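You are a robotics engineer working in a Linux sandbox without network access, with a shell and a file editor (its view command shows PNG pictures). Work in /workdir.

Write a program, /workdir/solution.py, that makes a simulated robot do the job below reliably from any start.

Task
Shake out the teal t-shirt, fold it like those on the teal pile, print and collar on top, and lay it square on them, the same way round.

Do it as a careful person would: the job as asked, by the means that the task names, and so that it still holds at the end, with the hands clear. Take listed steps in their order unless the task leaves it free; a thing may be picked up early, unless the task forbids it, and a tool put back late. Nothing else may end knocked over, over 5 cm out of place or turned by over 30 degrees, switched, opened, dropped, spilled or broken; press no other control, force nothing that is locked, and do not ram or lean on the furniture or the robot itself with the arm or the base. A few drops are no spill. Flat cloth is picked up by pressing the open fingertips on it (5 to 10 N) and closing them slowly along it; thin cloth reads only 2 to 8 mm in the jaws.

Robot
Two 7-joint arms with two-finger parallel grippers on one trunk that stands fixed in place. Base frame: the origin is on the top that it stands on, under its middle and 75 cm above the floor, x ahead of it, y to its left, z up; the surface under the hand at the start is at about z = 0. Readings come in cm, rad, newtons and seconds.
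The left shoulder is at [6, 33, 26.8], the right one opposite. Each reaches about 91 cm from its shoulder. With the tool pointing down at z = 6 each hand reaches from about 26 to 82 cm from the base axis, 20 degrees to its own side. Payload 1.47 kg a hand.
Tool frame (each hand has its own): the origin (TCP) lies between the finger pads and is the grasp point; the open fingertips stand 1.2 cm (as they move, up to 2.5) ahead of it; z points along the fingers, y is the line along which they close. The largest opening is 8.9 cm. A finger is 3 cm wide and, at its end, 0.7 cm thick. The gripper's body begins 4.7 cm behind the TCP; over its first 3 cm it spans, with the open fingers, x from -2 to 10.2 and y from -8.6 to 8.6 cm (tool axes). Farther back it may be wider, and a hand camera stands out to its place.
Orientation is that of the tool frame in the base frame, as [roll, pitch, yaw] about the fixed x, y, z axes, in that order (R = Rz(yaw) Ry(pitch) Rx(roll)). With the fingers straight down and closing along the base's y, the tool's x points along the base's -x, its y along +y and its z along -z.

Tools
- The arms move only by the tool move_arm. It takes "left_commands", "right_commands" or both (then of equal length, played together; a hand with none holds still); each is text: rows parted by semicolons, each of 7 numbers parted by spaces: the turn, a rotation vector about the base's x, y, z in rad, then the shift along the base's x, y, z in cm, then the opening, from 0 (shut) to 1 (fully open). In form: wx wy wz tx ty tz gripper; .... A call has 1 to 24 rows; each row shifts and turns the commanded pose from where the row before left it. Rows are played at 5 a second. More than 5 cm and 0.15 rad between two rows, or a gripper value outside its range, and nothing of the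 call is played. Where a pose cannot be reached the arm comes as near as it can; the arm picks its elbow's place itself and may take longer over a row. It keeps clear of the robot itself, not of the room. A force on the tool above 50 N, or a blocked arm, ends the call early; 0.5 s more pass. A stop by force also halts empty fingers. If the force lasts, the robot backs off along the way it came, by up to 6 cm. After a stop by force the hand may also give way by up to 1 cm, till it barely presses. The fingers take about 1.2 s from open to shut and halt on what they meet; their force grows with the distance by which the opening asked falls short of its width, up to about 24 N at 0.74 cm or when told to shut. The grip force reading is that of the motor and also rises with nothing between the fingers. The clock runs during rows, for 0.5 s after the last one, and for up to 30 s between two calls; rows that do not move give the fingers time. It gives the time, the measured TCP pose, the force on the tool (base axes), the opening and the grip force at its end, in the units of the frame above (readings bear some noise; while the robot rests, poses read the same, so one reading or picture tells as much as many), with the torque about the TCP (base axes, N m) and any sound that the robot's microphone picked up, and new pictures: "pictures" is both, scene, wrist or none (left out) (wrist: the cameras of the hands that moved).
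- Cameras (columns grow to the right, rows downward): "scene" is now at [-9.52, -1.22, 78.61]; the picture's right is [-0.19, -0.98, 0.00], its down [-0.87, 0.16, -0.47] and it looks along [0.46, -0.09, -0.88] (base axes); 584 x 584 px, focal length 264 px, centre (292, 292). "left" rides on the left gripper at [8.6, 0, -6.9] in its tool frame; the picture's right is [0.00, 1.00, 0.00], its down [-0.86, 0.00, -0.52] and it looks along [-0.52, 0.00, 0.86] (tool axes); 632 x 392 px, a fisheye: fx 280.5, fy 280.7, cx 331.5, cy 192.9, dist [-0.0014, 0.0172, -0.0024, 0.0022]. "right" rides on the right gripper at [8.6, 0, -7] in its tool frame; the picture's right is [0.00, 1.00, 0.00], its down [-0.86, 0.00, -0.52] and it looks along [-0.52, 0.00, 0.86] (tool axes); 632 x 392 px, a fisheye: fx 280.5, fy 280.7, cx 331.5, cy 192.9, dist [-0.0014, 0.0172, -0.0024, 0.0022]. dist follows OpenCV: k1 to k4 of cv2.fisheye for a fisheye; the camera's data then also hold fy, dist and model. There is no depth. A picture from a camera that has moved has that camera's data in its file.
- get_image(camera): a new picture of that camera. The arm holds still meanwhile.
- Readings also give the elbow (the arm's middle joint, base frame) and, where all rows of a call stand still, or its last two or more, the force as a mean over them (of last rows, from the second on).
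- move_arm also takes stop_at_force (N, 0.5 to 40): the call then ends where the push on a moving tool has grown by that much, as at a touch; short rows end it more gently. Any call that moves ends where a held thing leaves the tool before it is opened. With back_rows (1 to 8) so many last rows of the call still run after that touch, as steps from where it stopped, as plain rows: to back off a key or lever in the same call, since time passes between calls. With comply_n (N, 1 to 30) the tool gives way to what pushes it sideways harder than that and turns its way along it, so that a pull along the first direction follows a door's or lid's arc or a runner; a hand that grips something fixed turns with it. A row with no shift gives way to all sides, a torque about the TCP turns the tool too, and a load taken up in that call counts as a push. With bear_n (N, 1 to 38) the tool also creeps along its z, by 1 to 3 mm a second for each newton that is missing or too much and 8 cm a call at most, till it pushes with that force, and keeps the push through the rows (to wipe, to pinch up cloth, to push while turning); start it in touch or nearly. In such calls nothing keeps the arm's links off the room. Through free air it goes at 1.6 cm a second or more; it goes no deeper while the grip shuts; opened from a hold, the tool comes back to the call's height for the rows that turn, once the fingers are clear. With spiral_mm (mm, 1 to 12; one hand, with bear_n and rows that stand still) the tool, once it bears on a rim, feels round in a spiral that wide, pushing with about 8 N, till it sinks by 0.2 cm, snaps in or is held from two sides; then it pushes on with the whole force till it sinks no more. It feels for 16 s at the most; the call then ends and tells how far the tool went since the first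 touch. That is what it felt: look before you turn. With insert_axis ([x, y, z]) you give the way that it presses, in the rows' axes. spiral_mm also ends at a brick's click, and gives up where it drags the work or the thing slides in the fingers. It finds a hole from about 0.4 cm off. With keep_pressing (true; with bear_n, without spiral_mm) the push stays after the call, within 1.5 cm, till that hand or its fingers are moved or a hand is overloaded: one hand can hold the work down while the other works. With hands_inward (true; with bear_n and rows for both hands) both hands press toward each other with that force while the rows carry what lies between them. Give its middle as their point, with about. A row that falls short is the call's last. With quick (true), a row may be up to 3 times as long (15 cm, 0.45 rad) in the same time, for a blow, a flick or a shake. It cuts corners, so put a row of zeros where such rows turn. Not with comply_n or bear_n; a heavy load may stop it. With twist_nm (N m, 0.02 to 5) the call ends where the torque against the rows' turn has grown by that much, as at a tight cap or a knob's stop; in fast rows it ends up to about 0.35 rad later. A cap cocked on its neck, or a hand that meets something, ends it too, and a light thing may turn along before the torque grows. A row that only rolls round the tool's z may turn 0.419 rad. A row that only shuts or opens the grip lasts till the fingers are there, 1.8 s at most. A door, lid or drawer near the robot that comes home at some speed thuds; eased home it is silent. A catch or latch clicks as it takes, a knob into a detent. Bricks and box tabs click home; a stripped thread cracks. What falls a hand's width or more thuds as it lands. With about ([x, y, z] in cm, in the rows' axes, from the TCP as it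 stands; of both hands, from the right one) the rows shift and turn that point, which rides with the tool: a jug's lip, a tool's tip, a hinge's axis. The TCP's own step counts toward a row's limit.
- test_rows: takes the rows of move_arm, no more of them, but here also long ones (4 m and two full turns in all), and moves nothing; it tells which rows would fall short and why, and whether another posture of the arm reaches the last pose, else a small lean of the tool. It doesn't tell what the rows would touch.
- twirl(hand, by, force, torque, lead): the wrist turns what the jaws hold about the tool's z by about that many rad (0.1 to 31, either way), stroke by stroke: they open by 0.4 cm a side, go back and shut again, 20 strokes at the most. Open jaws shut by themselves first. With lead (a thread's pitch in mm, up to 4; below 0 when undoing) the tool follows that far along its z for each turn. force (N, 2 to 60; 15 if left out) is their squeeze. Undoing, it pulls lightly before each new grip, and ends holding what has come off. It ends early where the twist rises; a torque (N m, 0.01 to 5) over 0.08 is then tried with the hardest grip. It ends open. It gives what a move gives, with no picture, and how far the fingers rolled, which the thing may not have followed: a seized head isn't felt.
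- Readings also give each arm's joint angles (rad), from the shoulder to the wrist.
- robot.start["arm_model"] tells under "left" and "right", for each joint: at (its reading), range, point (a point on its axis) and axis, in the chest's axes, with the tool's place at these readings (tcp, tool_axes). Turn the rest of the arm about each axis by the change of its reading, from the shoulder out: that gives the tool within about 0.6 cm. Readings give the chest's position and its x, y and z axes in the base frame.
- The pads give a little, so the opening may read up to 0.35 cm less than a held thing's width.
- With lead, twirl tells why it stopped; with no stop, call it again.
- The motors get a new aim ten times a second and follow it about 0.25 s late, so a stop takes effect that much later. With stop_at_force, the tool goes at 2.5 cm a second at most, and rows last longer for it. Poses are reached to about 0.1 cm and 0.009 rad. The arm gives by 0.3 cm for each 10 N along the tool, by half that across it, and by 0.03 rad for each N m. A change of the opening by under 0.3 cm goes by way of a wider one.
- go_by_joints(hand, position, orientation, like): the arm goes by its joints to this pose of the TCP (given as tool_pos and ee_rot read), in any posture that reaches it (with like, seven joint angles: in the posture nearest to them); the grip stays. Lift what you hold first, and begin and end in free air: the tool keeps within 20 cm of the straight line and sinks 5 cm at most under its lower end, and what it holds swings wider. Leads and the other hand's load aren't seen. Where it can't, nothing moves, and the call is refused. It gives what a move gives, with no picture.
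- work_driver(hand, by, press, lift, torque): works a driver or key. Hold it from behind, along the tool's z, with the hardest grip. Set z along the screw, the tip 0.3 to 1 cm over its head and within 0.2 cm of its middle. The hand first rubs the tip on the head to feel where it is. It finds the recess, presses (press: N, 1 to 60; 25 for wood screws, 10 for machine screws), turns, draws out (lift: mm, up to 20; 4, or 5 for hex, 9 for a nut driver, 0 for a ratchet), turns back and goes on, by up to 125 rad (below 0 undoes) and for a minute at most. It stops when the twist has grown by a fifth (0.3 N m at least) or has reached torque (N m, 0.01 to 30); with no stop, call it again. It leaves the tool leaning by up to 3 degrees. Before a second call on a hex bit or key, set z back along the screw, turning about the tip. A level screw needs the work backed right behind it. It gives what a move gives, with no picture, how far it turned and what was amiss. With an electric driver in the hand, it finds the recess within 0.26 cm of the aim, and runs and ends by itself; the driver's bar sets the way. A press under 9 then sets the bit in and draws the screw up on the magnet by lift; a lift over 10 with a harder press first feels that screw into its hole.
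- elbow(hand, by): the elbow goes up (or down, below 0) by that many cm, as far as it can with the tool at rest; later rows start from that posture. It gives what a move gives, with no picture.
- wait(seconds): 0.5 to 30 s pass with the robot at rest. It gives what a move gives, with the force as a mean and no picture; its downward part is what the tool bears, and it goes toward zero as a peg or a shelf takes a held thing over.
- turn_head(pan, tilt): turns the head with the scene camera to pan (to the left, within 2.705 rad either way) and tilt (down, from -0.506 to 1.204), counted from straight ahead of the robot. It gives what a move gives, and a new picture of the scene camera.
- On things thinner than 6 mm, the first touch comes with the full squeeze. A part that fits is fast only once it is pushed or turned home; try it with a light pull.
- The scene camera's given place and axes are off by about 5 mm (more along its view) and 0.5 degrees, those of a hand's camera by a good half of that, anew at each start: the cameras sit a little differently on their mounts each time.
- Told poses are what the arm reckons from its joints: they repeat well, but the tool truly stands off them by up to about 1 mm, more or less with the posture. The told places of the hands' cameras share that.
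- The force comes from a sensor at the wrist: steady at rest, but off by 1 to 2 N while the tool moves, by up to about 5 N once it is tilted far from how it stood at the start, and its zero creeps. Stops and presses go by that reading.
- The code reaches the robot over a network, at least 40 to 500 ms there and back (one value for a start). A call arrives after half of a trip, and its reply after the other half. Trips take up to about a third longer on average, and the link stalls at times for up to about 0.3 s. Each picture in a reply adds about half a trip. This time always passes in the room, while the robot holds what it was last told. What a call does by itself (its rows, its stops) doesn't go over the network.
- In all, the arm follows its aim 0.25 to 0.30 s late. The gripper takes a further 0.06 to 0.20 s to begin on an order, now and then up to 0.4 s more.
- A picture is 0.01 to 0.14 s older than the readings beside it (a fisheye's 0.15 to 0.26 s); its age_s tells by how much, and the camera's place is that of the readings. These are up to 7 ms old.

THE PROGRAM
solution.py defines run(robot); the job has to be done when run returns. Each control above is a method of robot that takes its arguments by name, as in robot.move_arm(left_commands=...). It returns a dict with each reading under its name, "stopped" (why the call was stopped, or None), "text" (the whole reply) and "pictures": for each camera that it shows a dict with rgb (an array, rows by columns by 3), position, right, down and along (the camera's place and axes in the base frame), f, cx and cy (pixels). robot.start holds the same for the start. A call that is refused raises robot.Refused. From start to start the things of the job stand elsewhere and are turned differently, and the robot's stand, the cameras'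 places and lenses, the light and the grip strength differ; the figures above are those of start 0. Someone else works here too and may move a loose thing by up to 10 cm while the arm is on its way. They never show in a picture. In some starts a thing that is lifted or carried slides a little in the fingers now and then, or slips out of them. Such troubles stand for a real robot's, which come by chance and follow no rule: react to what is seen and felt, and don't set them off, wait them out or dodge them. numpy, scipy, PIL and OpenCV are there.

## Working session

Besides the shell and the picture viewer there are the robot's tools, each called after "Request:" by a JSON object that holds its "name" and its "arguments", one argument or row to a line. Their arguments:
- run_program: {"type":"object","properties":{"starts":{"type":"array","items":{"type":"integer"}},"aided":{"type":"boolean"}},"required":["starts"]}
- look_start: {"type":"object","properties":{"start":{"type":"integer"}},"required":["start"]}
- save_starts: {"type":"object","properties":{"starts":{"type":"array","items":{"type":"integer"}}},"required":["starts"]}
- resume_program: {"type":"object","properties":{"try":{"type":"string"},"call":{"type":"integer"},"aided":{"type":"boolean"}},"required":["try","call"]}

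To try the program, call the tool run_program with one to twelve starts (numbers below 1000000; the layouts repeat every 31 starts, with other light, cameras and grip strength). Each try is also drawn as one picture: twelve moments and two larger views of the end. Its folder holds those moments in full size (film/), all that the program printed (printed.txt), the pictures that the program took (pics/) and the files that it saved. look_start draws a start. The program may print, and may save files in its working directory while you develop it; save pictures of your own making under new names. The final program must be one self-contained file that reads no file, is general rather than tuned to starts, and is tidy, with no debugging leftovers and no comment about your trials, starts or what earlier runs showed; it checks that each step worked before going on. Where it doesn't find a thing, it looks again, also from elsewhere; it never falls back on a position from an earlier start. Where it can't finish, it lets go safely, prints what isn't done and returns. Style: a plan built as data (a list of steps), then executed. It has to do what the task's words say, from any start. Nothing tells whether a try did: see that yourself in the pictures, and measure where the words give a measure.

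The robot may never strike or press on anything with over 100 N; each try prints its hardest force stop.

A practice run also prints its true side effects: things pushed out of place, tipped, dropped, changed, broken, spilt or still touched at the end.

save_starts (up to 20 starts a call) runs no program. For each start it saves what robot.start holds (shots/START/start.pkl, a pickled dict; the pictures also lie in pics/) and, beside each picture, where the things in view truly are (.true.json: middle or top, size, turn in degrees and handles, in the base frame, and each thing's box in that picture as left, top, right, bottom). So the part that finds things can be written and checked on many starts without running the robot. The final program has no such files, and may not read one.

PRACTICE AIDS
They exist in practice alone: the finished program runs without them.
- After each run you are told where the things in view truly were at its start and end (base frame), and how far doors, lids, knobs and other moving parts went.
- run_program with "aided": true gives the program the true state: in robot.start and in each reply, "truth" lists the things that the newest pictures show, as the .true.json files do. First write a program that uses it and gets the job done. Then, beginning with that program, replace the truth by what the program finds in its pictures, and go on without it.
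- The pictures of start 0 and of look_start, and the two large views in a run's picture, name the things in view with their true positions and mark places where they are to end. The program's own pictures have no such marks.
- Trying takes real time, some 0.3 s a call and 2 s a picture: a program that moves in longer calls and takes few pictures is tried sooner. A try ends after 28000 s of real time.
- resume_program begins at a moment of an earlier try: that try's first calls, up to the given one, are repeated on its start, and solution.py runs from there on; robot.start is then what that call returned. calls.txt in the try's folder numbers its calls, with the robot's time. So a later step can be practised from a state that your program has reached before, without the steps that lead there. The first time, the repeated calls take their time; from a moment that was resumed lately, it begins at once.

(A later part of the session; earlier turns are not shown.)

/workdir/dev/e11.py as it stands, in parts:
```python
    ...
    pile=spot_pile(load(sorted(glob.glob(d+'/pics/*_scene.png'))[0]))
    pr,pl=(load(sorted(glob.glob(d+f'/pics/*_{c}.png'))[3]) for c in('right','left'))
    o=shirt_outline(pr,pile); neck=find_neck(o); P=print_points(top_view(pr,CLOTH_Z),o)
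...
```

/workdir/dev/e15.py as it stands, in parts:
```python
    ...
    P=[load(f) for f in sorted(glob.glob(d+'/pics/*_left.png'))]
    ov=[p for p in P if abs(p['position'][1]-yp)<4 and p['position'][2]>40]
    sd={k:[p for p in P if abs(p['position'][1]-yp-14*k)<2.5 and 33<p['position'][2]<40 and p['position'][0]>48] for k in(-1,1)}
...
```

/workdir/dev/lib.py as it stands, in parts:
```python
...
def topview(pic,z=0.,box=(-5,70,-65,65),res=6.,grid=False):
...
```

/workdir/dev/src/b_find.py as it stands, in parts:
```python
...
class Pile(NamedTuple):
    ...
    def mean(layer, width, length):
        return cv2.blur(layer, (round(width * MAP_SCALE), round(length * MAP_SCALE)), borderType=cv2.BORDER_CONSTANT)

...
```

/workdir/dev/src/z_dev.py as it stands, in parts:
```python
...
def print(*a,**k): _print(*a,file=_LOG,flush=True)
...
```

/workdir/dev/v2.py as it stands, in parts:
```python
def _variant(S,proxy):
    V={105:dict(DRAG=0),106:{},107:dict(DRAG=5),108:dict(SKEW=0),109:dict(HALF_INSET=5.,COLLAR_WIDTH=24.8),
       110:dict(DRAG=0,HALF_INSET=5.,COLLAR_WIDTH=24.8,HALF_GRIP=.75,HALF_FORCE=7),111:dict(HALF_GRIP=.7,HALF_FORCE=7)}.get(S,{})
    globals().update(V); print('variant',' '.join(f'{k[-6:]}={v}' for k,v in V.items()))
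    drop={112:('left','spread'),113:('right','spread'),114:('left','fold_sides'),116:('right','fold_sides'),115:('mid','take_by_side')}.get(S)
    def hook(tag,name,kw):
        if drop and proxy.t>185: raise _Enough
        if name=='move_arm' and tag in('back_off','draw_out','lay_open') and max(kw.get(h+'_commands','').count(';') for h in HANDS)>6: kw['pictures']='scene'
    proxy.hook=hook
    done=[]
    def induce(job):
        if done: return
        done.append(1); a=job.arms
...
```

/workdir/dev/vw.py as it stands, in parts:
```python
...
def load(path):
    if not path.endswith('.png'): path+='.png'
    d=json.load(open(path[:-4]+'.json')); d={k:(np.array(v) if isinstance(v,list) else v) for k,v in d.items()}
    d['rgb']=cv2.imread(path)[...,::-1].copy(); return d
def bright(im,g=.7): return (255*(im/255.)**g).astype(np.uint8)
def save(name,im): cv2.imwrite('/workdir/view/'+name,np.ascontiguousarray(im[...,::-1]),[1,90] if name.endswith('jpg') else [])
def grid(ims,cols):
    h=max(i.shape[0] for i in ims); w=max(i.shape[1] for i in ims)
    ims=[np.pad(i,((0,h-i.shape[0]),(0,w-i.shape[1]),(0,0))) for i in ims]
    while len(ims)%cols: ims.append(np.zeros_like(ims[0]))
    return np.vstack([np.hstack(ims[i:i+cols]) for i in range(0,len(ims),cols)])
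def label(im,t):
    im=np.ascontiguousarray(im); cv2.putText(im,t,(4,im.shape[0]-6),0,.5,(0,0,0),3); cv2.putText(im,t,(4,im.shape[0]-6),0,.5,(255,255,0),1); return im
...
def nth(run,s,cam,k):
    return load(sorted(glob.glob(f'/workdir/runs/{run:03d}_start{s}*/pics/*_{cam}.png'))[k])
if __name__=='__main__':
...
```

View /workdir/view/v.jpg

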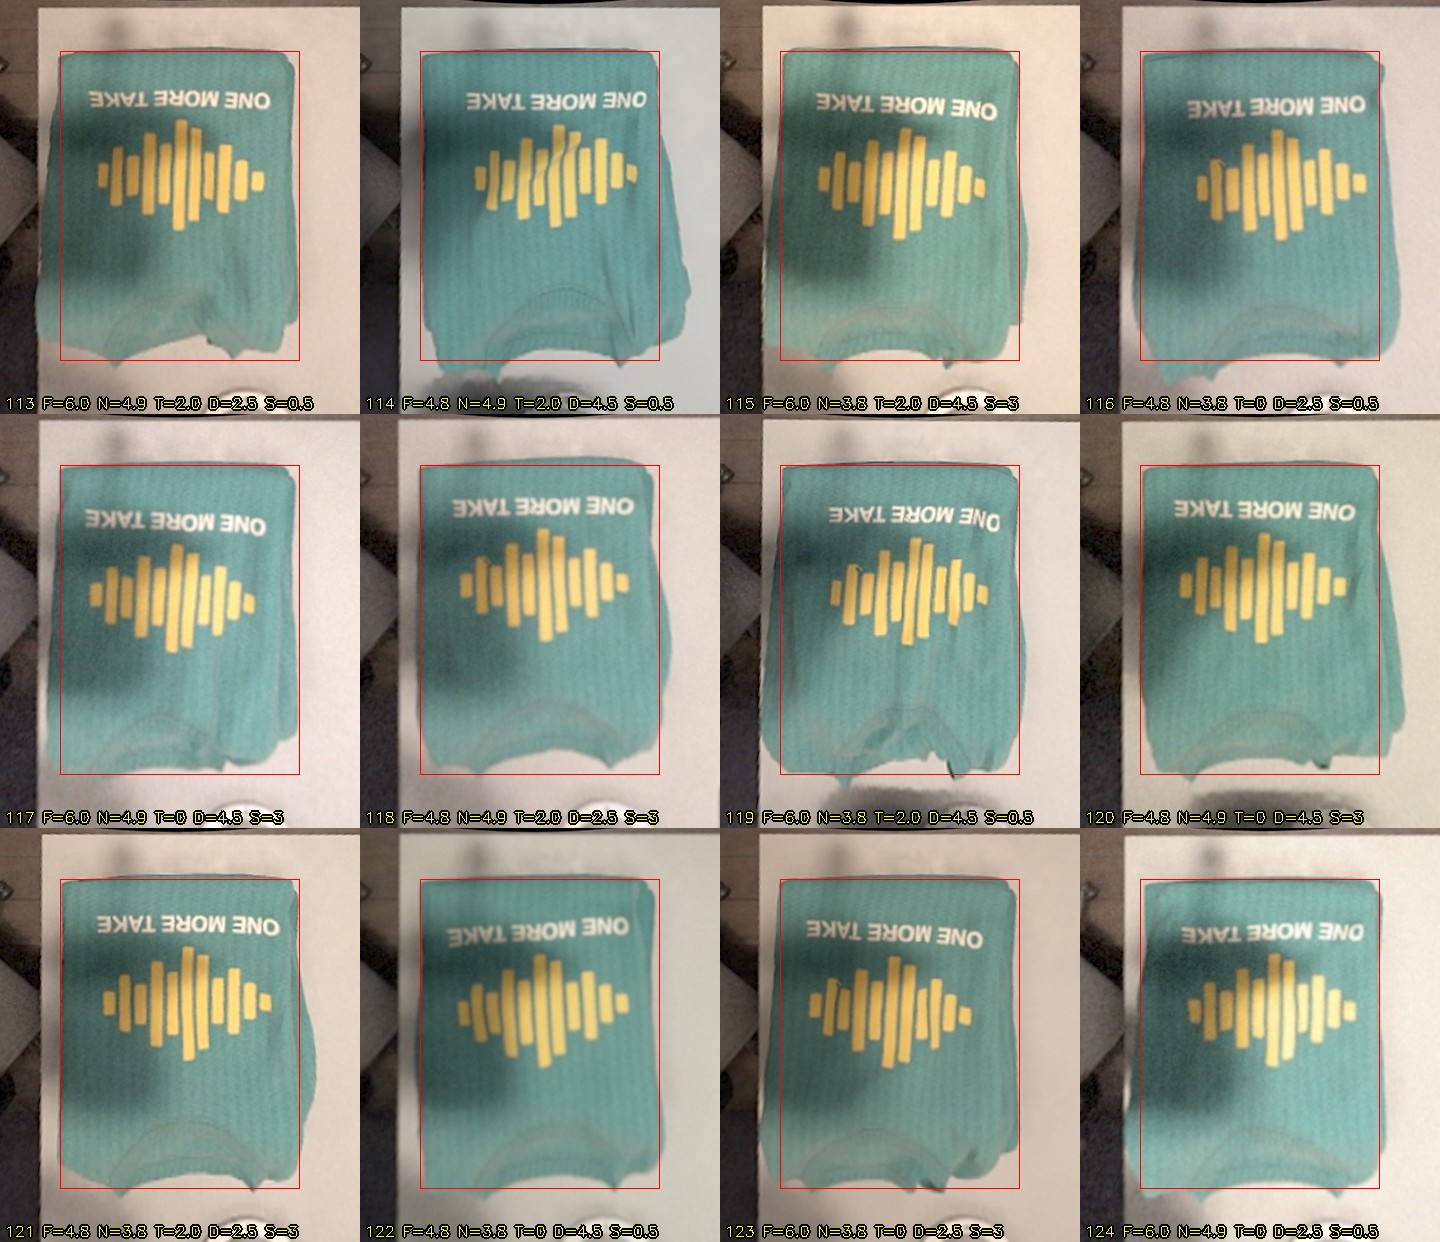

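```bash
cd /workdir/dev; cat v2.py; for s in 112 113 114 116; do echo $s; grep -nE "look|Could|Not|neck" ../runs/016_start$s/log.txt | awk '{printf "%s ",$0} END{print ""}' | sed 's/[0-9]*:#//g; s/take_by_//g; s/ look//g' | cut -c1-1500; ls ../runs/016_start$s/pics/*.png | wc -l; done
```

```text
def _variant(S,proxy):
    V={105:dict(DRAG=0),106:{},107:dict(DRAG=5),108:dict(SKEW=0),109:dict(HALF_INSET=5.,COLLAR_WIDTH=24.8),
       110:dict(DRAG=0,HALF_INSET=5.,COLLAR_WIDTH=24.8,HALF_GRIP=.75,HALF_FORCE=7),111:dict(HALF_GRIP=.7,HALF_FORCE=7)}.get(S,{})
    globals().update(V); print('variant',' '.join(f'{k[-6:]}={v}' for k,v in V.items()))
    drop={112:('left','spread'),113:('right','spread'),114:('left','fold_sides'),116:('right','fold_sides'),115:('mid','take_by_side')}.get(S)
    def hook(tag,name,kw):
        if drop and proxy.t>185: raise _Enough
        if name=='move_arm' and tag in('back_off','draw_out','lay_open') and max(kw.get(h+'_commands','').count(';') for h in HANDS)>6: kw['pictures']='scene'
    proxy.hook=hook
    done=[]
    def induce(job):
        if done: return
        done.append(1); a=job.arms
        if drop[0]=='mid':
            a.swing(both(Pose(44,job.lane+40,30),Pose(42,job.lane-10,24)))
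            job.take({'right':Pose(36,job.outline[:,1].mean()-5,6,grip=.7)}); a.go({'right':a.aim['right'].but(z=30)})
            _swap_ways(); raise Trouble('induced')
        if drop[1]=='fold_sides': a.go(job.abreast(50,20,job.span),job.abreast(49.5,54,job.span+2,20))
        a.let_go(hands=[drop[0]]); raise Trouble('induced')
    def _swap_ways(): pass
    if drop:
        if drop[0]=='mid': PLAN[1]=PLAN[1]._replace(again_from=(draw_out,survey,survey,draw_out))
        _wrap(drop[1],before=induce)
        def stop(job):
            if done: raise _Enough
        if drop[1]!='fold_sides': _wrap('fold_sides',before=stop)
        else: _wrap('take_by_fold_line',after=stop)
    else:
        def look(job):
            a=job.arms; y=job.pile.middle[1]
            a.go(both(Pose(47,y+3,30,120,grip=1),Pose(44,y-35,26,95,grip=1)),{'left':Pose(45,y,40,180,grip=1)}); a.look('left')
        _wrap('pat_flat',before=look)
        def side(job):
            a=job.arms; y=job.pile.middle[1]
            a.go({'right':Pose(38,y-27,15,90,0,25,1)}); a.look('right')
            if S==105: job.robot.turn_head(pan=0,tilt=0.)
        _wrap('inspect',before=side)
        PLAN[-1]=PLAN[-1]._replace(again_from=())
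        UNTANGLE[-1]=UNTANGLE[-1]._replace(again_from=())
112
1 survey scene 5:   truth {"centre": [32.0, -1.4, 2.1], "corners": [[55.2, -21.6, 0.5], [36.8, 21.6, 0.2], [12.5, 3.9, 0.2], [34.5, -27.5, 0.2]], "top_z": 11.7, "own_corners": [[24.5, 2.1, 0.2], [36.8, 21.6, 0.2], [52.4, -14.4, 1.8], [16.2, 7.6, 0.3]], "lies_open": 0.4, "neck": [28.3, -22.7, 0.2]} 7:   truth {"centre": [32.0, -1.4, 2.1], "corners": [[55.2, -21.6, 0.5], [36.8, 21.6, 0.2], [12.5, 3.9, 0.2], [34.5, -27.5, 0.2]], "top_z": 11.7, "own_corners": [[24.5, 2.1, 0.2], [36.8, 21.6, 0.2], [52.4, -14.4, 1.8], [16.2, 7.6, 0.3]], "lies_open": 0.4, "neck": [28.3, -22.7, 0.2]} 4 side right 9:neck [ 27.8 -24.2] 5 side left 12:   truth {"centre": [32.0, -1.4, 2.1], "corners": [[55.2, -21.6, 0.5], [36.8, 21.6, 0.2], [12.5, 3.9, 0.2], [34.4, -27.5, 0.2]], "top_z": 11.7, "own_corners": [[24.5, 2.1, 0.2], [36.8, 21.6, 0.2], [52.4, -14.4, 1.8], [16.2, 7.6, 0.3]], "lies_open": 0.4, "neck": [28.3, -22.7, 0.2]} 7 side left 8 side right 16:   truth {"centre": [32.3, -1.4, 2.0], "corners": [[60.5, -13.6, 0.9], [36.7, 20.7, 0.2], [12.4, 3.7, 0.3], [36.4, -27.8, 0.2]], "top_z": 11.6, "own_corners": [[24.6, 2.1, 0.2], [36.3, 20.3, 1.3], [59.1, -15.7, 1.1], [16.1, 7.6, 0.2]], "lies_open": 0.4, "neck": [29.7, -23.1, 0.2]} 18:   truth {"centre": [67.9, -14.5, 28.0], "corners": [[71.2, -43.4, 26.6], [69.7, 22.1, 48.3], [68.5, 22.6, 48.2], [68.0, -44.3, 41.8]], "top_z": 50.8, "own_corners": [[64.7, 18.1, 5.8], [68.5, 22.6, 48.2], [72.3, -30.5, 35.3], [63.0, -33.6, -2.4]], "lies_open": 0.17, "neck
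38
113
1 survey scene 5:   truth {"centre": [31.3, -1.1, 2.1], "corners": [[54.6, -21.1, 0.5], [36.0, 22.0, 0.2], [11.7, 4.1, 0.2], [33.9, -27.1, 0.2]], "top_z": 11.8, "own_corners": [[23.8, 2.4, 0.2], [36.0, 22.0, 0.2], [51.8, -14.0, 1.8], [15.4, 7.7, 0.3]], "lies_open": 0.4, "neck": [27.7, -22.5, 0.2]} 7:   truth {"centre": [31.3, -1.1, 2.1], "corners": [[54.6, -21.1, 0.5], [36.0, 22.0, 0.2], [11.7, 4.1, 0.2], [33.9, -27.1, 0.2]], "top_z": 11.8, "own_corners": [[23.8, 2.4, 0.2], [36.0, 22.0, 0.2], [51.8, -14.0, 1.8], [15.4, 7.7, 0.3]], "lies_open": 0.4, "neck": [27.7, -22.5, 0.2]} 4 side right 9:neck [ 27.1 -23.9] 5 side left 12:   truth {"centre": [31.3, -1.1, 2.1], "corners": [[54.7, -21.1, 0.6], [36.0, 22.0, 0.2], [11.7, 4.1, 0.2], [33.9, -27.1, 0.2]], "top_z": 11.8, "own_corners": [[23.8, 2.4, 0.2], [36.0, 22.0, 0.2], [51.8, -14.0, 1.8], [15.4, 7.7, 0.3]], "lies_open": 0.4, "neck": [27.7, -22.5, 0.2]} 7 side left 8 side right 16:   truth {"centre": [31.6, -1.1, 2.1], "corners": [[60.1, -13.2, 0.8], [36.0, 21.0, 0.2], [11.6, 3.8, 0.3], [36.0, -27.4, 0.2]], "top_z": 11.6, "own_corners": [[23.8, 2.4, 0.2], [35.5, 20.7, 1.2], [58.6, -15.3, 1.0], [15.3, 7.8, 0.2]], "lies_open": 0.4, "neck": [29.3, -22.8, 0.2]} 18:   truth {"centre": [68.0, -13.8, 28.2], "corners": [[71.2, -43.7, 41.7], [69.7, 23.5, 46.2], [68.5, 23.0, 50.0], [67.8, -45.4, 26.6]], "top_z": 50.7, "own_corners": [[64.3, 18.5, 6.1], [69.1, 23.5, 48.9], [72.6, -29.6, 36.1], [65.0, -32.8, -2.8]], "lies_open": 0.17, "neck
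37
114
1 survey scene 5:   truth {"centre": [27.7, -8.9, 2.1], "corners": [[53.5, -25.6, 0.5], [29.3, 14.6, 0.2], [7.6, -6.3, 0.2], [33.8, -34.3, 0.2]], "top_z": 11.7, "own_corners": [[19.8, -6.4, 0.2], [29.3, 14.6, 0.2], [49.8, -18.9, 1.8], [10.8, -2.2, 0.3]], "lies_open": 0.4, "neck": [27.0, -30.5, 0.2]} 7:   truth {"centre": [27.7, -8.9, 2.1], "corners": [[53.5, -25.6, 0.5], [29.3, 14.6, 0.2], [7.6, -6.3, 0.2], [33.8, -34.3, 0.2]], "top_z": 11.7, "own_corners": [[19.8, -6.4, 0.2], [29.3, 14.6, 0.2], [49.8, -18.9, 1.8], [10.8, -2.2, 0.3]], "lies_open": 0.4, "neck": [27.0, -30.5, 0.2]} 4 side right 9:neck [ 26.5 -32.2] 5 side left 12:   truth {"centre": [27.7, -8.9, 2.1], "corners": [[53.6, -25.6, 0.6], [29.3, 14.6, 0.2], [7.6, -6.3, 0.2], [33.8, -34.3, 0.2]], "top_z": 11.7, "own_corners": [[19.8, -6.4, 0.2], [29.3, 14.6, 0.2], [49.8, -18.9, 1.8], [10.8, -2.2, 0.3]], "lies_open": 0.4, "neck": [27.0, -30.5, 0.2]} 7 side left 8 side right 16:   truth {"centre": [28.0, -8.9, 2.1], "corners": [[57.9, -16.6, 0.8], [29.2, 13.4, 0.6], [7.6, -6.6, 0.3], [35.8, -34.4, 0.2]], "top_z": 11.6, "own_corners": [[19.9, -6.4, 0.2], [29.3, 13.2, 1.9], [56.8, -18.9, 1.0], [10.7, -2.2, 0.3]], "lies_open": 0.4, "neck": [28.5, -30.6, 0.2]} 18:   truth {"centre": [72.5, -19.8, 27.9], "corners": [[72.7, -51.3, 26.7], [76.5, 13.6, 4.2], [69.7, 16.9, 49.6], [68.5, -49.9, 41.6]], "top_z": 50.8, "own_corners": [[74.3, 13.1, 5.7], [69.7, 16.9, 49.6], [74.1, -36.2, 35.0], [75.4, -39.0, -2.8]], "lies_open": 0.2,
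55
116
1 survey scene 5:   truth {"centre": [27.9, -1.5, 2.1], "corners": [[52.3, -20.3, 0.5], [31.4, 21.8, 0.2], [8.1, 2.7, 0.2], [31.9, -27.4, 0.2]], "top_z": 11.7, "own_corners": [[20.3, 1.6, 0.2], [31.4, 21.8, 0.2], [49.1, -13.3, 1.8], [11.6, 6.5, 0.3]], "lies_open": 0.4, "neck": [25.4, -23.0, 0.2]} 7:   truth {"centre": [27.9, -1.5, 2.1], "corners": [[52.3, -20.3, 0.5], [31.4, 21.8, 0.2], [8.1, 2.7, 0.2], [31.9, -27.4, 0.2]], "top_z": 11.7, "own_corners": [[20.3, 1.6, 0.2], [31.4, 21.8, 0.2], [49.1, -13.3, 1.8], [11.6, 6.5, 0.3]], "lies_open": 0.4, "neck": [25.4, -23.0, 0.2]} 4 side right 9:neck [ 25.  -24.1] 5 side left 12:   truth {"centre": [27.9, -1.5, 2.1], "corners": [[52.3, -20.3, 0.5], [31.4, 21.8, 0.2], [8.1, 2.7, 0.2], [31.9, -27.4, 0.2]], "top_z": 11.7, "own_corners": [[20.3, 1.6, 0.2], [31.4, 21.8, 0.2], [49.1, -13.3, 1.8], [11.6, 6.5, 0.3]], "lies_open": 0.4, "neck": [25.4, -23.0, 0.2]} 7 side left 8 side right 16:   truth {"centre": [28.2, -1.5, 2.0], "corners": [[57.1, -12.1, 0.9], [31.4, 20.7, 0.2], [8.0, 2.4, 0.3], [34.0, -27.6, 0.2]], "top_z": 11.5, "own_corners": [[20.3, 1.6, 0.1], [30.8, 20.2, 1.0], [55.8, -14.3, 1.1], [11.5, 6.6, 0.2]], "lies_open": 0.4, "neck": [27.1, -23.2, 0.2]} 18:   truth {"centre": [68.0, -15.2, 28.0], "corners": [[68.8, -44.8, 26.4], [69.2, 22.2, 45.5], [68.6, 21.9, 46.7], [66.1, -45.8, 26.2]], "top_z": 51.1, "own_corners": [[64.2, 16.9, 5.7], [68.2, 21.4, 48.0], [71.9, -31.5, 36.6], [64.2, -33.9, -2.9]], "lies_open": 0.16, "neck": [
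45
```

```bash
cd /workdir/dev; cat > e16.py <<'E'
"""e16.py RUN starts: all scene/right pictures after the first 'Could', as top views"""
import re,sys
from vw import *
run=int(sys.argv[1]); cams=sys.argv[2].split(','); ims=[]
for s in sys.argv[3:]:
    d=f'/workdir/runs/{run:03d}_start{s}'
    L=[l for l in open(d+'/log.txt').read().split('\n') if not l.startswith('   truth')]
    k=next(i for i,l in enumerate(L) if l.startswith('Could'))
    looks={c:[(i,l) for i,l in enumerate(L) if re.match(r'#\d+ \S+ look '+c,l)] for c in cams}
    sel=[]
    for c in cams:
        F=sorted(glob.glob(d+f'/pics/*_{c}.png'))[1:]
        if len(F)!=len(looks[c]): print(s,c,len(F),len(looks[c])); continue
        sel+=[(i,l,f) for (i,l),f in zip(looks[c],F) if i>k]
    for i,l,f in sorted(sel):
        p=load(f)
        if p['position'][2]<25: continue
        ims.append(label(bright(topview(p,.4,box=(5,70,-85,45),res=3.),.6),s+' '+l.replace('look ','')))
print(len(ims)); save('v.jpg',grid(ims[:28],4))
E
python3 e16.py 16 right 112 113 114 115 116; for s in 112 116; do grep -v truth ../runs/016_start$s/log.txt | sed -n 12,70p | sed -E 's/ F\[[^]]*\]//g; s/ q7 [-0-9.]+//g' | cut -c1-150; done | head -60
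```

```text
61
#9 [16.8/204] take_by_side pinch: l[36.7 16.8  2.7] w0.24 e[12 30 56] r[ 46.6 -24.    2.7] w0.36 e[ 17 -32  54] 
#10 [21.8/331] shake_out : l[67.8 19.4 51.7] w0.24 e[13 31 56] r[ 67.8 -38.   51.7] w0.36 e[ 11 -33  56] 
#11 [24.4/387] shake_out : l[68.  19.3 39.7] w0.24 e[12 32 56] r[ 68.  -38.1  39.8] w0.36 e[ 10 -33  56] 
#12 [26.6/434] ? : l[68.1 19.3 40.1] w4.05 e[12 32 56] r[ 68.  -38.1  40. ] w0.36 e[ 10 -33  56] 
Could not spread it: induced.
#13 [27.4/445] back_off : l[67.9 19.3 40.1] w4.05 e[12 32 56] r[ 68.  -38.1  40. ] w0.36 e[ 10 -33  56] 
#14 [30.0/480] back_off : l[46.  42.6 33.9] w8.87 e[ 4 34 56] r[ 68.  -38.1  40. ] w0.36 e[ 10 -33  56] 
#15 [35.9/581] back_off : l[46.1 42.6 34. ] w8.87 e[ 4 34 57] r[43.7 -1.6 68.3] w0.36 e[  1 -31  56] 
#16 [41.1/717] back_off : l[46.1 42.6 34. ] w8.87 e[ 4 34 57] r[ 46.9 -69.5   4.9] w0.32 e[ 22 -43  50] 
#17 [42.5/742] back_off : l[46.1 42.6 34. ] w8.87 e[ 4 34 57] r[ 47.  -69.3   5. ] w4.05 e[ 22 -43  50] 
#18 [44.6/747] back_off : l[46.1 42.6 34. ] w8.87 e[ 4 34 57] r[ 47.  -69.4  16.9] w4.05 e[ 18 -40  53] 
#19 [45.4/748] back_off : l[46.  42.7 34. ] w8.87 e[ 4 34 56] r[ 46.9 -69.4  17. ] w4.05 e[ 18 -40  53] 
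#20 [46.2/749] back_off : l[46.1 42.6 34. ] w8.87 e[ 4 34 56] r[ 47.  -69.4  17. ] w4.05 e[ 18 -40  53] 
#21 [49.4/755] draw_out : l[46.  42.7 34. ] w8.87 e[ 4 34 57] r[ 48.  -25.4  40. ] w8.84 e[  7 -32  57] 
#22 draw_out look right
#23 [53.7/762] take_by_ends : l[46.  42.6 34. ] w8.87 e[ 4 34 57] r[ 46.8 -69.7  24.1] w3.96 e[ 17 -40  54] 
#24 take_by_ends look right
#25 [57.5/767] take_by_ends : l[38.5 -1.7 23.9] w3.96 e[10 29 56] r[ 46.8 -69.7  24.1] w3.96 e[ 17 -40  54] 
#26 take_by_ends look left
#27 [60.3/794] take_by_ends : l[38.3 -2.1  3.5] w3.96 e[19 24 52] r[ 46.5 -67.8   3.4] w3.96 e[ 22 -42  50] 
#28 [66.5/942] take_by_ends pinch: l[38.4 -2.1  2.8] w0.44 e[19 24 52] r[ 46.9 -67.9   2.9] w0.68 e[ 23 -42  50] 
#29 [72.0/1062] lay_open : l[67.9 27.7 51.8] w0.44 e[11 32 56] r[ 67.7 -38.5  51.5] w0.59 e[ 11 -34  56] 
#30 [74.6/1112] lay_open : l[68.  27.6 39.8] w0.44 e[11 32 56] r[ 68.  -38.7  39.9] w0.59 e[ 11 -34  56] 
#31 [78.5/1180] lay_open : l[26.1 27.7 53.1] w0.41 e[ 1 34 56] r[ 26.1 -38.6  53. ] w0.53 e[  1 -33  56] 
#32 [83.7/1260] lay_open : l[63.9 27.5 14.1] w0.41 e[24 31 51] r[ 63.9 -38.5  14.2] w0.53 e[ 24 -34  51] 
#33 [85.1/1282] lay_open : l[63.9 27.5 14.1] w0.41 e[24 31 51] r[ 54.1 -38.7   6. ] w0.53 e[ 20 -34  53] 
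#34 [86.5/1313] lay_open : l[63.9 27.5 14. ] w0.41 e[24 31 51] r[ 54.  -38.5   6. ] w4.00 e[ 20 -34  53] 
#35 [90.3/1364] take_by_shoulder : l[63.9 27.5 14. ] w0.41 e[24 31 51] r[ 49.1 -19.4  38. ] w8.87 e[  9 -32  56] 
#36 take_by_shoulder look right
#37 [94.8/1404] take_by_shoulder : l[63.9 27.5 14.1] w0.41 e[24 31 51] r[57.4 -1.5  3.5] w4.05 e[ 26 -22  46] 
#38 [96.8/1416] take_by_shoulder pinch: l[63.9 27.5 14.1] w0.41 e[24 31 51] r[57.3 -1.4  2.4] w0.00 e[ 26 -22  46] 
Could not take it by a shoulder again: the right hand is empty.
#39 [98.2/1424] back_off : l[63.9 27.5 14.1] w0.41 e[24 31 51] r[57.3 -1.4  2.4] w4.00 e[ 26 -22  46] 
#40 [102.0/1447] back_off : l[63.9 27.5 14.1] w0.41 e[24 31 51] r[ 45.9 -61.4  33.8] w8.84 e[ 12 -36  56] 
#41 [107.5/1501] back_off : l[43.2 -1.1 75. ] w0.41 e[ 4 32 56] r[ 45.9 -61.4  33.9] w8.84 e[ 12 -36  56] 
#42 [112.0/1544] back_off : l[44.  14.6  7.2] w0.41 e[14 30 55] r[ 45.9 -61.4  33.9] w8.84 e[ 12 -36  56] 
#43 [113.4/1560] back_off : l[44.  14.6  7. ] w4.00 e[14 30 55] r[ 45.9 -61.4  33.9] w8.84 e[ 12 -36  56] 
#44 [114.6/1571] back_off : l[43.9 14.7 18.8] w4.00 e[ 7 32 56] r[ 45.9 -61.4  33.9] w8.84 e[ 12 -36  56] 
#45 [115.4/1577] back_off : l[44.  14.6 19.1] w4.00 e[ 8 32 57] r[ 46.  -61.4  34. ] w8.84 e[ 11 -36  56] 
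#46 [116.2/1581] back_off : l[44.1 14.6 19. ] w4.00 e[ 8 32 57] r[ 46.  -61.4  34.1] w8.84 e[ 12 -36  56] 
#47 [120.1/1586] draw_out : l[46.  42.5 34. ] w8.87 e[ 4 34 57] r[ 48.1 -25.5  39.8] w8.84 e[  7 -33  57] 
#48 draw_out look right
#49 [123.5/1590] draw_out : l[46.  42.5 34. ] w8.87 e[ 4 34 57] r[49.3 -8.9 24. ] w4.00 e[ 13 -30  56] 
#50 draw_out look right
#51 [126.3/1604] draw_out : l[46.  42.5 34. ] w8.87 e[ 4 34 57] r[48.6 -8.   3.5] w4.00 e[ 21 -27  52] 
#52 [129.2/1634] draw_out pinch: l[46.  42.5 34. ] w8.87 e[ 4 34 57] r[48.8 -7.9  2.9] w0.56 e[ 21 -27  51] 
#53 [130.0/1644] draw_out : l[45.9 42.6 34. ] w8.87 e[ 4 34 57] r[48.8 -7.9  2.9] w0.56 e[ 21 -27  51] 
#54 [132.6/1676] draw_out : l[46.  42.7 34. ] w8.87 e[ 4 34 56] r[48.8 -7.9  2.9] w0.56 e[ 21 -27  51] 
#55 [136.2/1718] draw_out : l[46.  42.7 34. ] w8.87 e[ 4 34 56] r[45.4  2.3 64. ] w0.53 e[  6 -31  56] 
#56 [139.9/1749] draw_out : l[46.  42.7 34. ] w8.87 e[ 4 34 56] r[ 44.6 -23.4  48. ] w0.48 e[ -2 -36  55] 
#57 [143.7/1781] draw_out : l[46.  42.7 34. ] w8.87 e[ 4 34 56] r[ 47.  -69.4   4.8] w0.48 e[ 25 -40  49] 
#58 [145.1/1790] draw_out : l[46.  42.7 34. ] w8.87 e[ 4 34 56] r[ 47.  -69.4   5.1] w4.00 e[ 25 -40  49] 
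#59 [146.3/1797] draw_out : l[46.  42.7 34. ] w8.87 e[ 4 34 56] r[ 46.9 -69.3  17. ] w4.00 e[ 20 -38  52] 
#60 [149.6/1802] draw_out : l[46.1 42.7 34.1] w8.87 e[ 4 34 56] r[ 48.  -25.4  40. ] w8.84 e[  7 -34  56] 
#61 draw_out look right
#62 [153.1/1806] take_by_ends : l[46.1 42.6 34.1] w8.87 e[ 4 34 56] r[ 47.1 -71.9  23.9] w3.96 e[ 20 -39  52] 
#63 take_by_ends look right
#64 [156.3/1810] take_by_ends : l[38.  -7.2 24. ] w3.96 e[13 27 55] r[ 47.1 -71.8  23.9] w3.96 e[ 20 -39  52] 
#65 take_by_ends look left
#9 [17.4/211] take_by_side pinch: l[31.8 16.8  2.8] w0.23 e[ 8 31 56] r[ 44.2 -23.2   2.8] w0.48 e[ 16 -32  55] 
```

View /workdir/view/v.jpg

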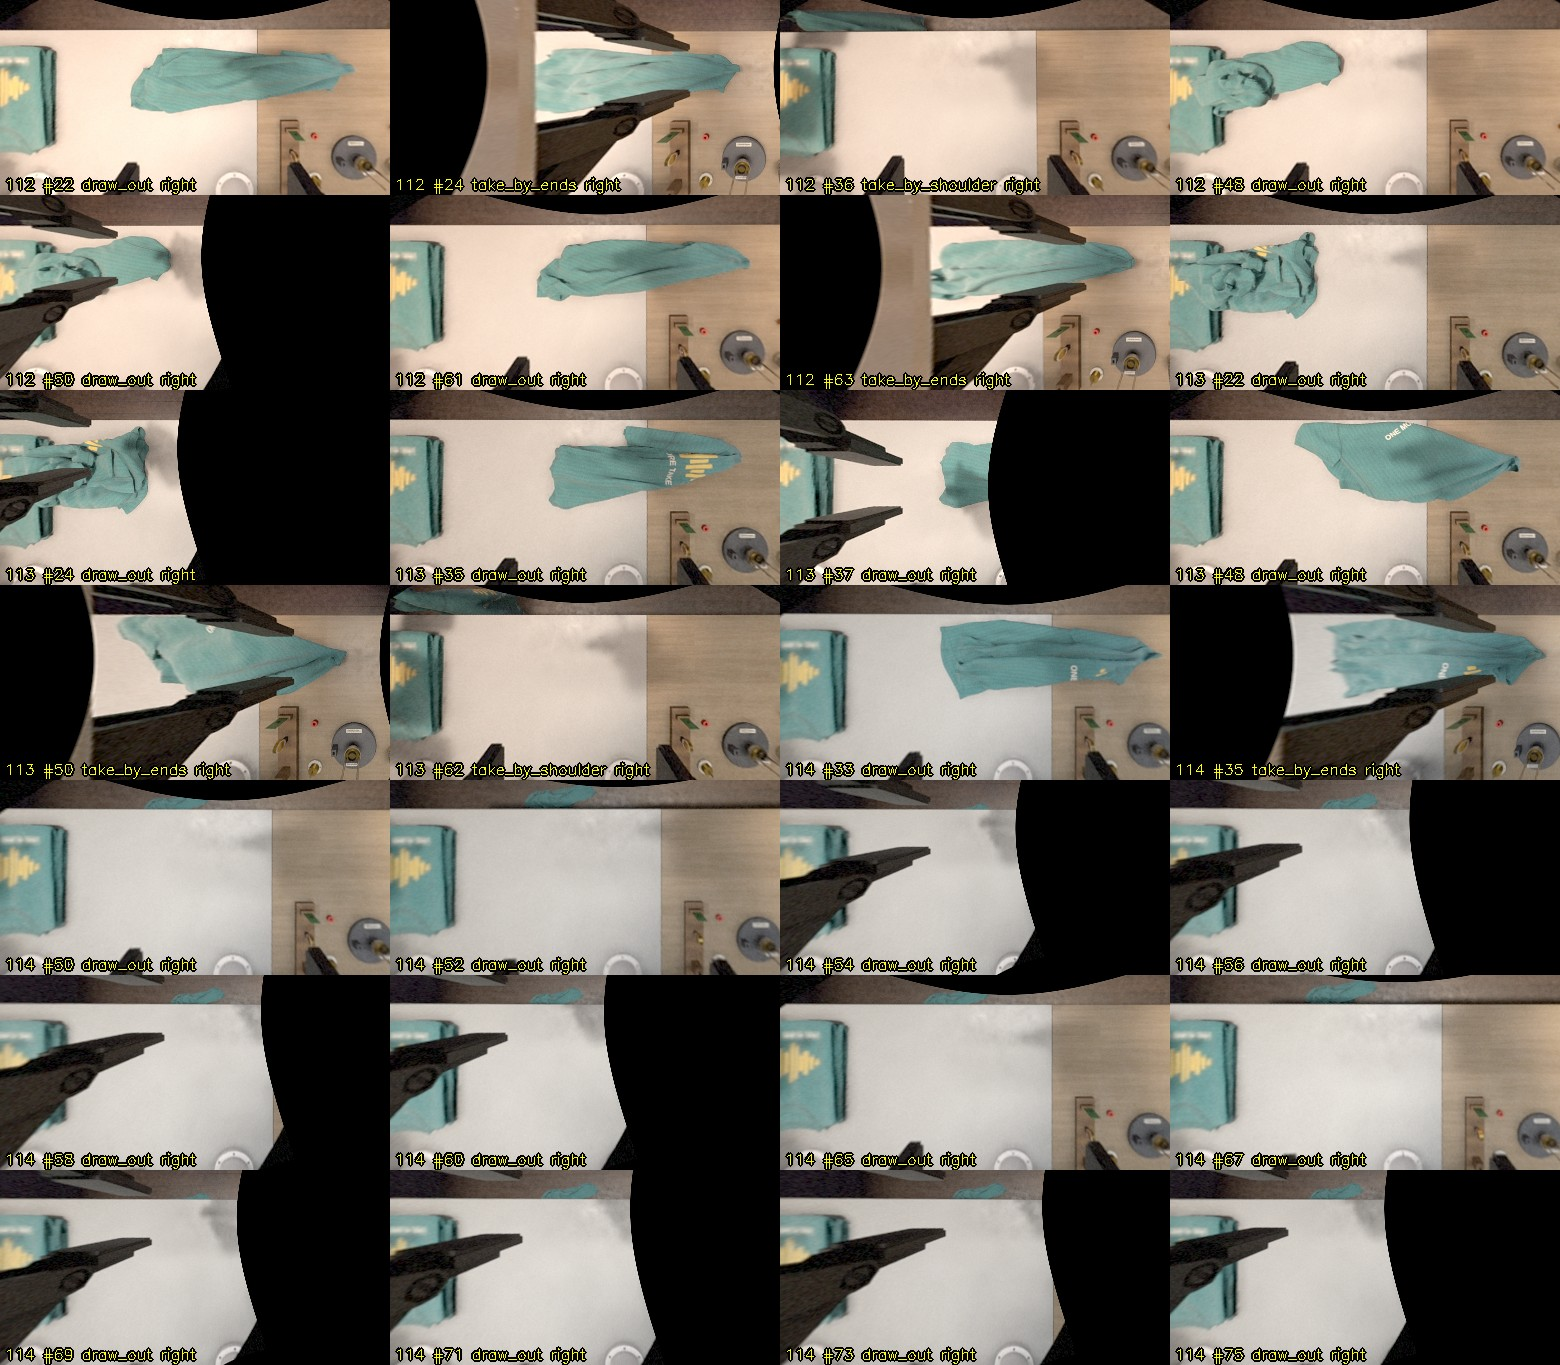

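```bash
cd /workdir/dev; cat > toy.py <<'E'
import numpy as np
half=[(0,1.7),(7.4,0),(18.5,4.5),(35.5,16),(29,27),(22.7,24),(22.7,68)]
poly=np.array(half+[(-x,y) for x,y in half[:0:-1]]+[half[0]],float)
d=np.r_[0,np.cumsum(np.linalg.norm(np.diff(poly,axis=0),axis=1))]; s=np.arange(0,d[-1],.5)
P=np.stack([np.interp(s,d,poly[:,k]) for k in(0,1)],1)
def name(p):
    N={'neck':(0,1.7),'tip':(7.4,0),'sh':(18.5,4.5),'sl':(35.5,16),'sl2':(29,27),'pit':(22.7,24),'side':(22.7,46),'C':(22.7,68),'hem':(0,68)}
    k=min(N,key=lambda n:np.hypot(abs(p[0])-N[n][0],p[1]-N[n][1])); return k+('+' if p[0]>0 else '-')
def lay(L,R,rx_wide=35):
    span=np.linalg.norm(L-R); e=(L-R)/span; u=(P-R)@e; w=(P-R)@np.array([-e[1],e[0]]); v=np.abs(w)
    for out,u0 in((u<0,0),(u>span,span)):
        r=np.hypot(u-u0,v); v=np.where(out,r,v); u=np.where(out,u0+.25*(u-u0),u)
    rx=23.5 if span<64 else rx_wide; dx=19-rx; a=np.array([dx,np.sqrt(span**2-dx**2)])/span; n=np.array([a[1],-a[0]])
    return np.array([rx,0])+u[:,None]*a+v[:,None]*n,np.sign(w),span,(P-R)@e
def flat(L,R):
    Q,w,span,u=lay(L,R); nk=(np.abs(P[:,0])<14)&(P[:,1]<5)
    if len(set(w[nk]))>1 or Q[nk,0].max()>59.5: return 0
    big=w[nk][0]; small=(w!=big)
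    if small.any() and Q[small,0].max()>42: return 0
    m=u[nk].mean()
    return 1 if m<span*.25 else -1 if m>span*.75 else 0
def walk(L,R,hand,k):
    Q,*_=lay(L,R); sc=Q[:,0]+k*(1 if hand=='l' else -1)*Q[:,1]+np.random.randn(len(Q))*.3; sc[Q[:,0]>56]=-1e9
    p=P[np.argmax(sc)]; return (p,R) if hand=='l' else (L,p)
def lowest(p): return P[np.argmax(np.linalg.norm(P-p,axis=1))]
seam=[np.array(a) for a in((7.4,0),(13,2.3),(18.5,4.5),(27,10),(35.5,16))]; C=np.array([-22.7,68])
for k in (.5,1):
  for order in ('lrlrlr','rlrlrl'):
    print('k',k,order)
    for A in seam:
      for L,R in((C,A),(A,C)):
        t=[f'({name(L)},{name(R)})']
        for h in order:
            if flat(L,R): break
            L,R=walk(L,R,h,k); t.append(f'({name(L)},{name(R)} {np.linalg.norm(L-R):.0f})')
        print('  ',flat(L,R),*t)
E
python3 toy.py
```

```text
k 0.5 lrlrlr
   0 (C-,tip+) (C+,tip+ 68) (C+,sh- 71) (C-,sh- 66) (C-,tip+ 74) (C+,tip+ 68) (C+,sh- 71)
   0 (tip+,C-) (sl+,C- 78) (sl+,sl2- 61) (side+,sl2- 51) (side+,sh- 65) (C-,sh- 65) (C-,tip+ 71)
   0 (C-,sh+) (C+,sh+ 66) (C+,tip- 72) (C-,tip- 69) (C-,tip+ 74) (C+,tip+ 66) (C+,tip- 72)
   0 (sh+,C-) (sl+,C- 78) (sl+,sl2- 61) (side+,sl2- 51) (side+,sh- 65) (C-,sh- 65) (C-,tip+ 71)
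   1 (C-,sh+) (C+,sh+ 64)
   -1 (sh+,C-) (sh-,C- 62)
   0 (C-,sh+) (C+,sh+ 59) (C+,tip- 71) (C-,tip- 69) (C-,sh+ 74) (C+,sh+ 64) (C+,tip- 71)
   0 (sh+,C-) (tip-,C- 69) (tip-,hem+ 68) (sh+,hem+ 64) (sh+,C- 70) (tip-,C- 59) (tip-,hem+ 69)
   0 (C-,sl+) (pit-,sl+ 59) (pit-,side+ 52) (tip+,side+ 55) (tip+,hem- 68) (sl+,hem- 65) (sl+,side- 70)
   0 (sl+,C-) (neck+,C- 70) (neck+,hem+ 66) (sl-,hem+ 64) (sl-,side+ 63) (C-,side+ 48) (C-,sl+ 70)
k 0.5 rlrlrl
   0 (C-,tip+) (C-,sh+ 76) (C+,sh+ 58) (C+,tip- 71) (C-,tip- 69) (C-,sh+ 73) (C+,sh+ 64)
   0 (tip+,C-) (tip+,hem+ 68) (sl-,hem+ 65) (sl-,C+ 72) (tip+,C+ 64) (tip+,hem- 70) (sl-,hem- 60)
   0 (C-,sh+) (C-,sl+ 77) (pit-,sl+ 57) (pit-,side+ 53) (tip+,side+ 52) (tip+,hem- 68) (sl-,hem- 62)
   -1 (sh+,C-) (sh+,hem+ 66) (sh-,hem+ 67) (sh-,C+ 69) (sh+,C+ 57)
   0 (C-,sh+) (C-,sl+ 78) (pit-,sl+ 59) (pit-,side+ 53) (tip+,side+ 55) (tip+,hem- 68) (sl+,hem- 66)
   -1 (sh+,C-) (sh+,hem+ 65) (sh-,hem+ 68) (sh-,C+ 75) (sh+,C+ 61)
   0 (C-,sh+) (C-,tip+ 74) (C+,tip+ 68) (C+,sh- 71) (C-,sh- 66) (C-,tip+ 73) (C+,tip+ 68)
   0 (sh+,C-) (sh+,hem+ 60) (tip-,hem+ 70) (tip-,C- 68) (sh+,C- 70) (sh+,C- 71) (tip-,C- 61)
   0 (C-,sl+) (C-,sh+ 75) (C+,sh+ 65) (C+,tip- 71) (C-,tip- 69) (C-,sh+ 74) (C+,sh+ 65)
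   0 (sl+,C-) (sl+,sl2- 61) (side+,sl2- 51) (side+,tip- 65) (hem-,tip- 66) (hem-,tip+ 70) (C+,tip+ 69)
k 1 lrlrlr
   0 (C-,tip+) (C+,tip+ 68) (C+,sh- 71) (C-,sh- 66) (C-,tip+ 74) (C+,tip+ 68) (C+,sh- 71)
   0 (tip+,C-) (sl+,C- 78) (sl+,C- 77) (tip+,C- 73) (tip+,hem+ 68) (sl-,hem+ 63) (sl-,C+ 76)
   0 (C-,sh+) (C+,sh+ 66) (C+,tip- 72) (C-,tip- 69) (C-,sh+ 74) (C+,sh+ 66) (C+,tip- 72)
   0 (sh+,C-) (sl+,C- 78) (sl+,C- 78) (tip+,C- 74) (tip+,hem+ 68) (sl-,hem+ 64) (sl-,C+ 76)
   1 (C-,sh+) (C+,sh+ 64)
   0 (sh+,C-) (sl+,C- 78) (sl+,C- 78) (tip+,C- 74) (tip+,hem+ 68) (sl-,hem+ 64) (sl-,C+ 76)
   0 (C-,sh+) (C+,sh+ 59) (C+,tip- 71) (C-,tip- 69) (C-,sh+ 73) (C+,sh+ 64) (C+,tip- 71)
   0 (sh+,C-) (tip-,C- 69) (tip-,hem+ 68) (sl+,hem+ 64) (sl+,C- 75) (tip-,C- 68) (tip-,hem- 68)
   0 (C-,sl+) (pit-,sl+ 59) (pit-,side+ 52) (tip-,side+ 60) (tip-,hem- 68) (sl+,hem- 66) (sl+,C- 76)
   0 (sl+,C-) (tip+,C- 74) (tip+,hem+ 68) (sl-,hem+ 64) (sl-,C+ 76) (tip+,C+ 69) (tip+,hem- 68)
k 1 rlrlrl
   0 (C-,tip+) (C-,sh+ 76) (C+,sh+ 59) (C+,tip- 71) (C-,tip- 69) (C-,sh+ 73) (C+,sh+ 64)
   0 (tip+,C-) (tip+,hem+ 68) (sl-,hem+ 64) (sl-,C+ 76) (tip+,C+ 69) (tip+,hem- 68) (sl-,hem- 63)
   0 (C-,sh+) (C-,sl+ 77) (pit-,sl+ 57) (pit-,side+ 53) (tip-,side+ 57) (tip-,hem- 68) (sl+,hem- 65)
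   0 (sh+,C-) (sh+,hem+ 67) (sh-,hem+ 65) (sh-,C+ 75) (tip+,C+ 68) (tip+,hem+ 68) (sh-,hem+ 64)
   0 (C-,sh+) (C-,sl+ 78) (pit-,sl+ 59) (pit-,side+ 53) (tip-,side+ 61) (tip-,hem- 68) (sl+,hem- 66)
   0 (sh+,C-) (sh+,hem- 66) (sh-,hem- 66) (sh-,C+ 75) (sl-,C+ 76) (sl-,C+ 76) (tip-,C+ 72)
   0 (C-,sh+) (C-,tip+ 74) (C+,tip+ 68) (C+,sh- 71) (C-,sh- 66) (C-,tip+ 74) (C+,tip+ 68)
   0 (sh+,C-) (sh+,C- 76) (tip-,C- 69) (tip-,hem- 68) (sh+,hem- 64) (sh+,C- 69) (tip-,C- 59)
   0 (C-,sl+) (C-,sh+ 75) (C+,sh+ 65) (C+,tip- 71) (C-,tip- 69) (C-,sh+ 74) (C+,sh+ 65)
   0 (sl+,C-) (sl+,C- 77) (tip+,C- 74) (tip+,hem+ 68) (sl-,hem+ 65) (sl-,C+ 76) (tip+,C+ 68)
```

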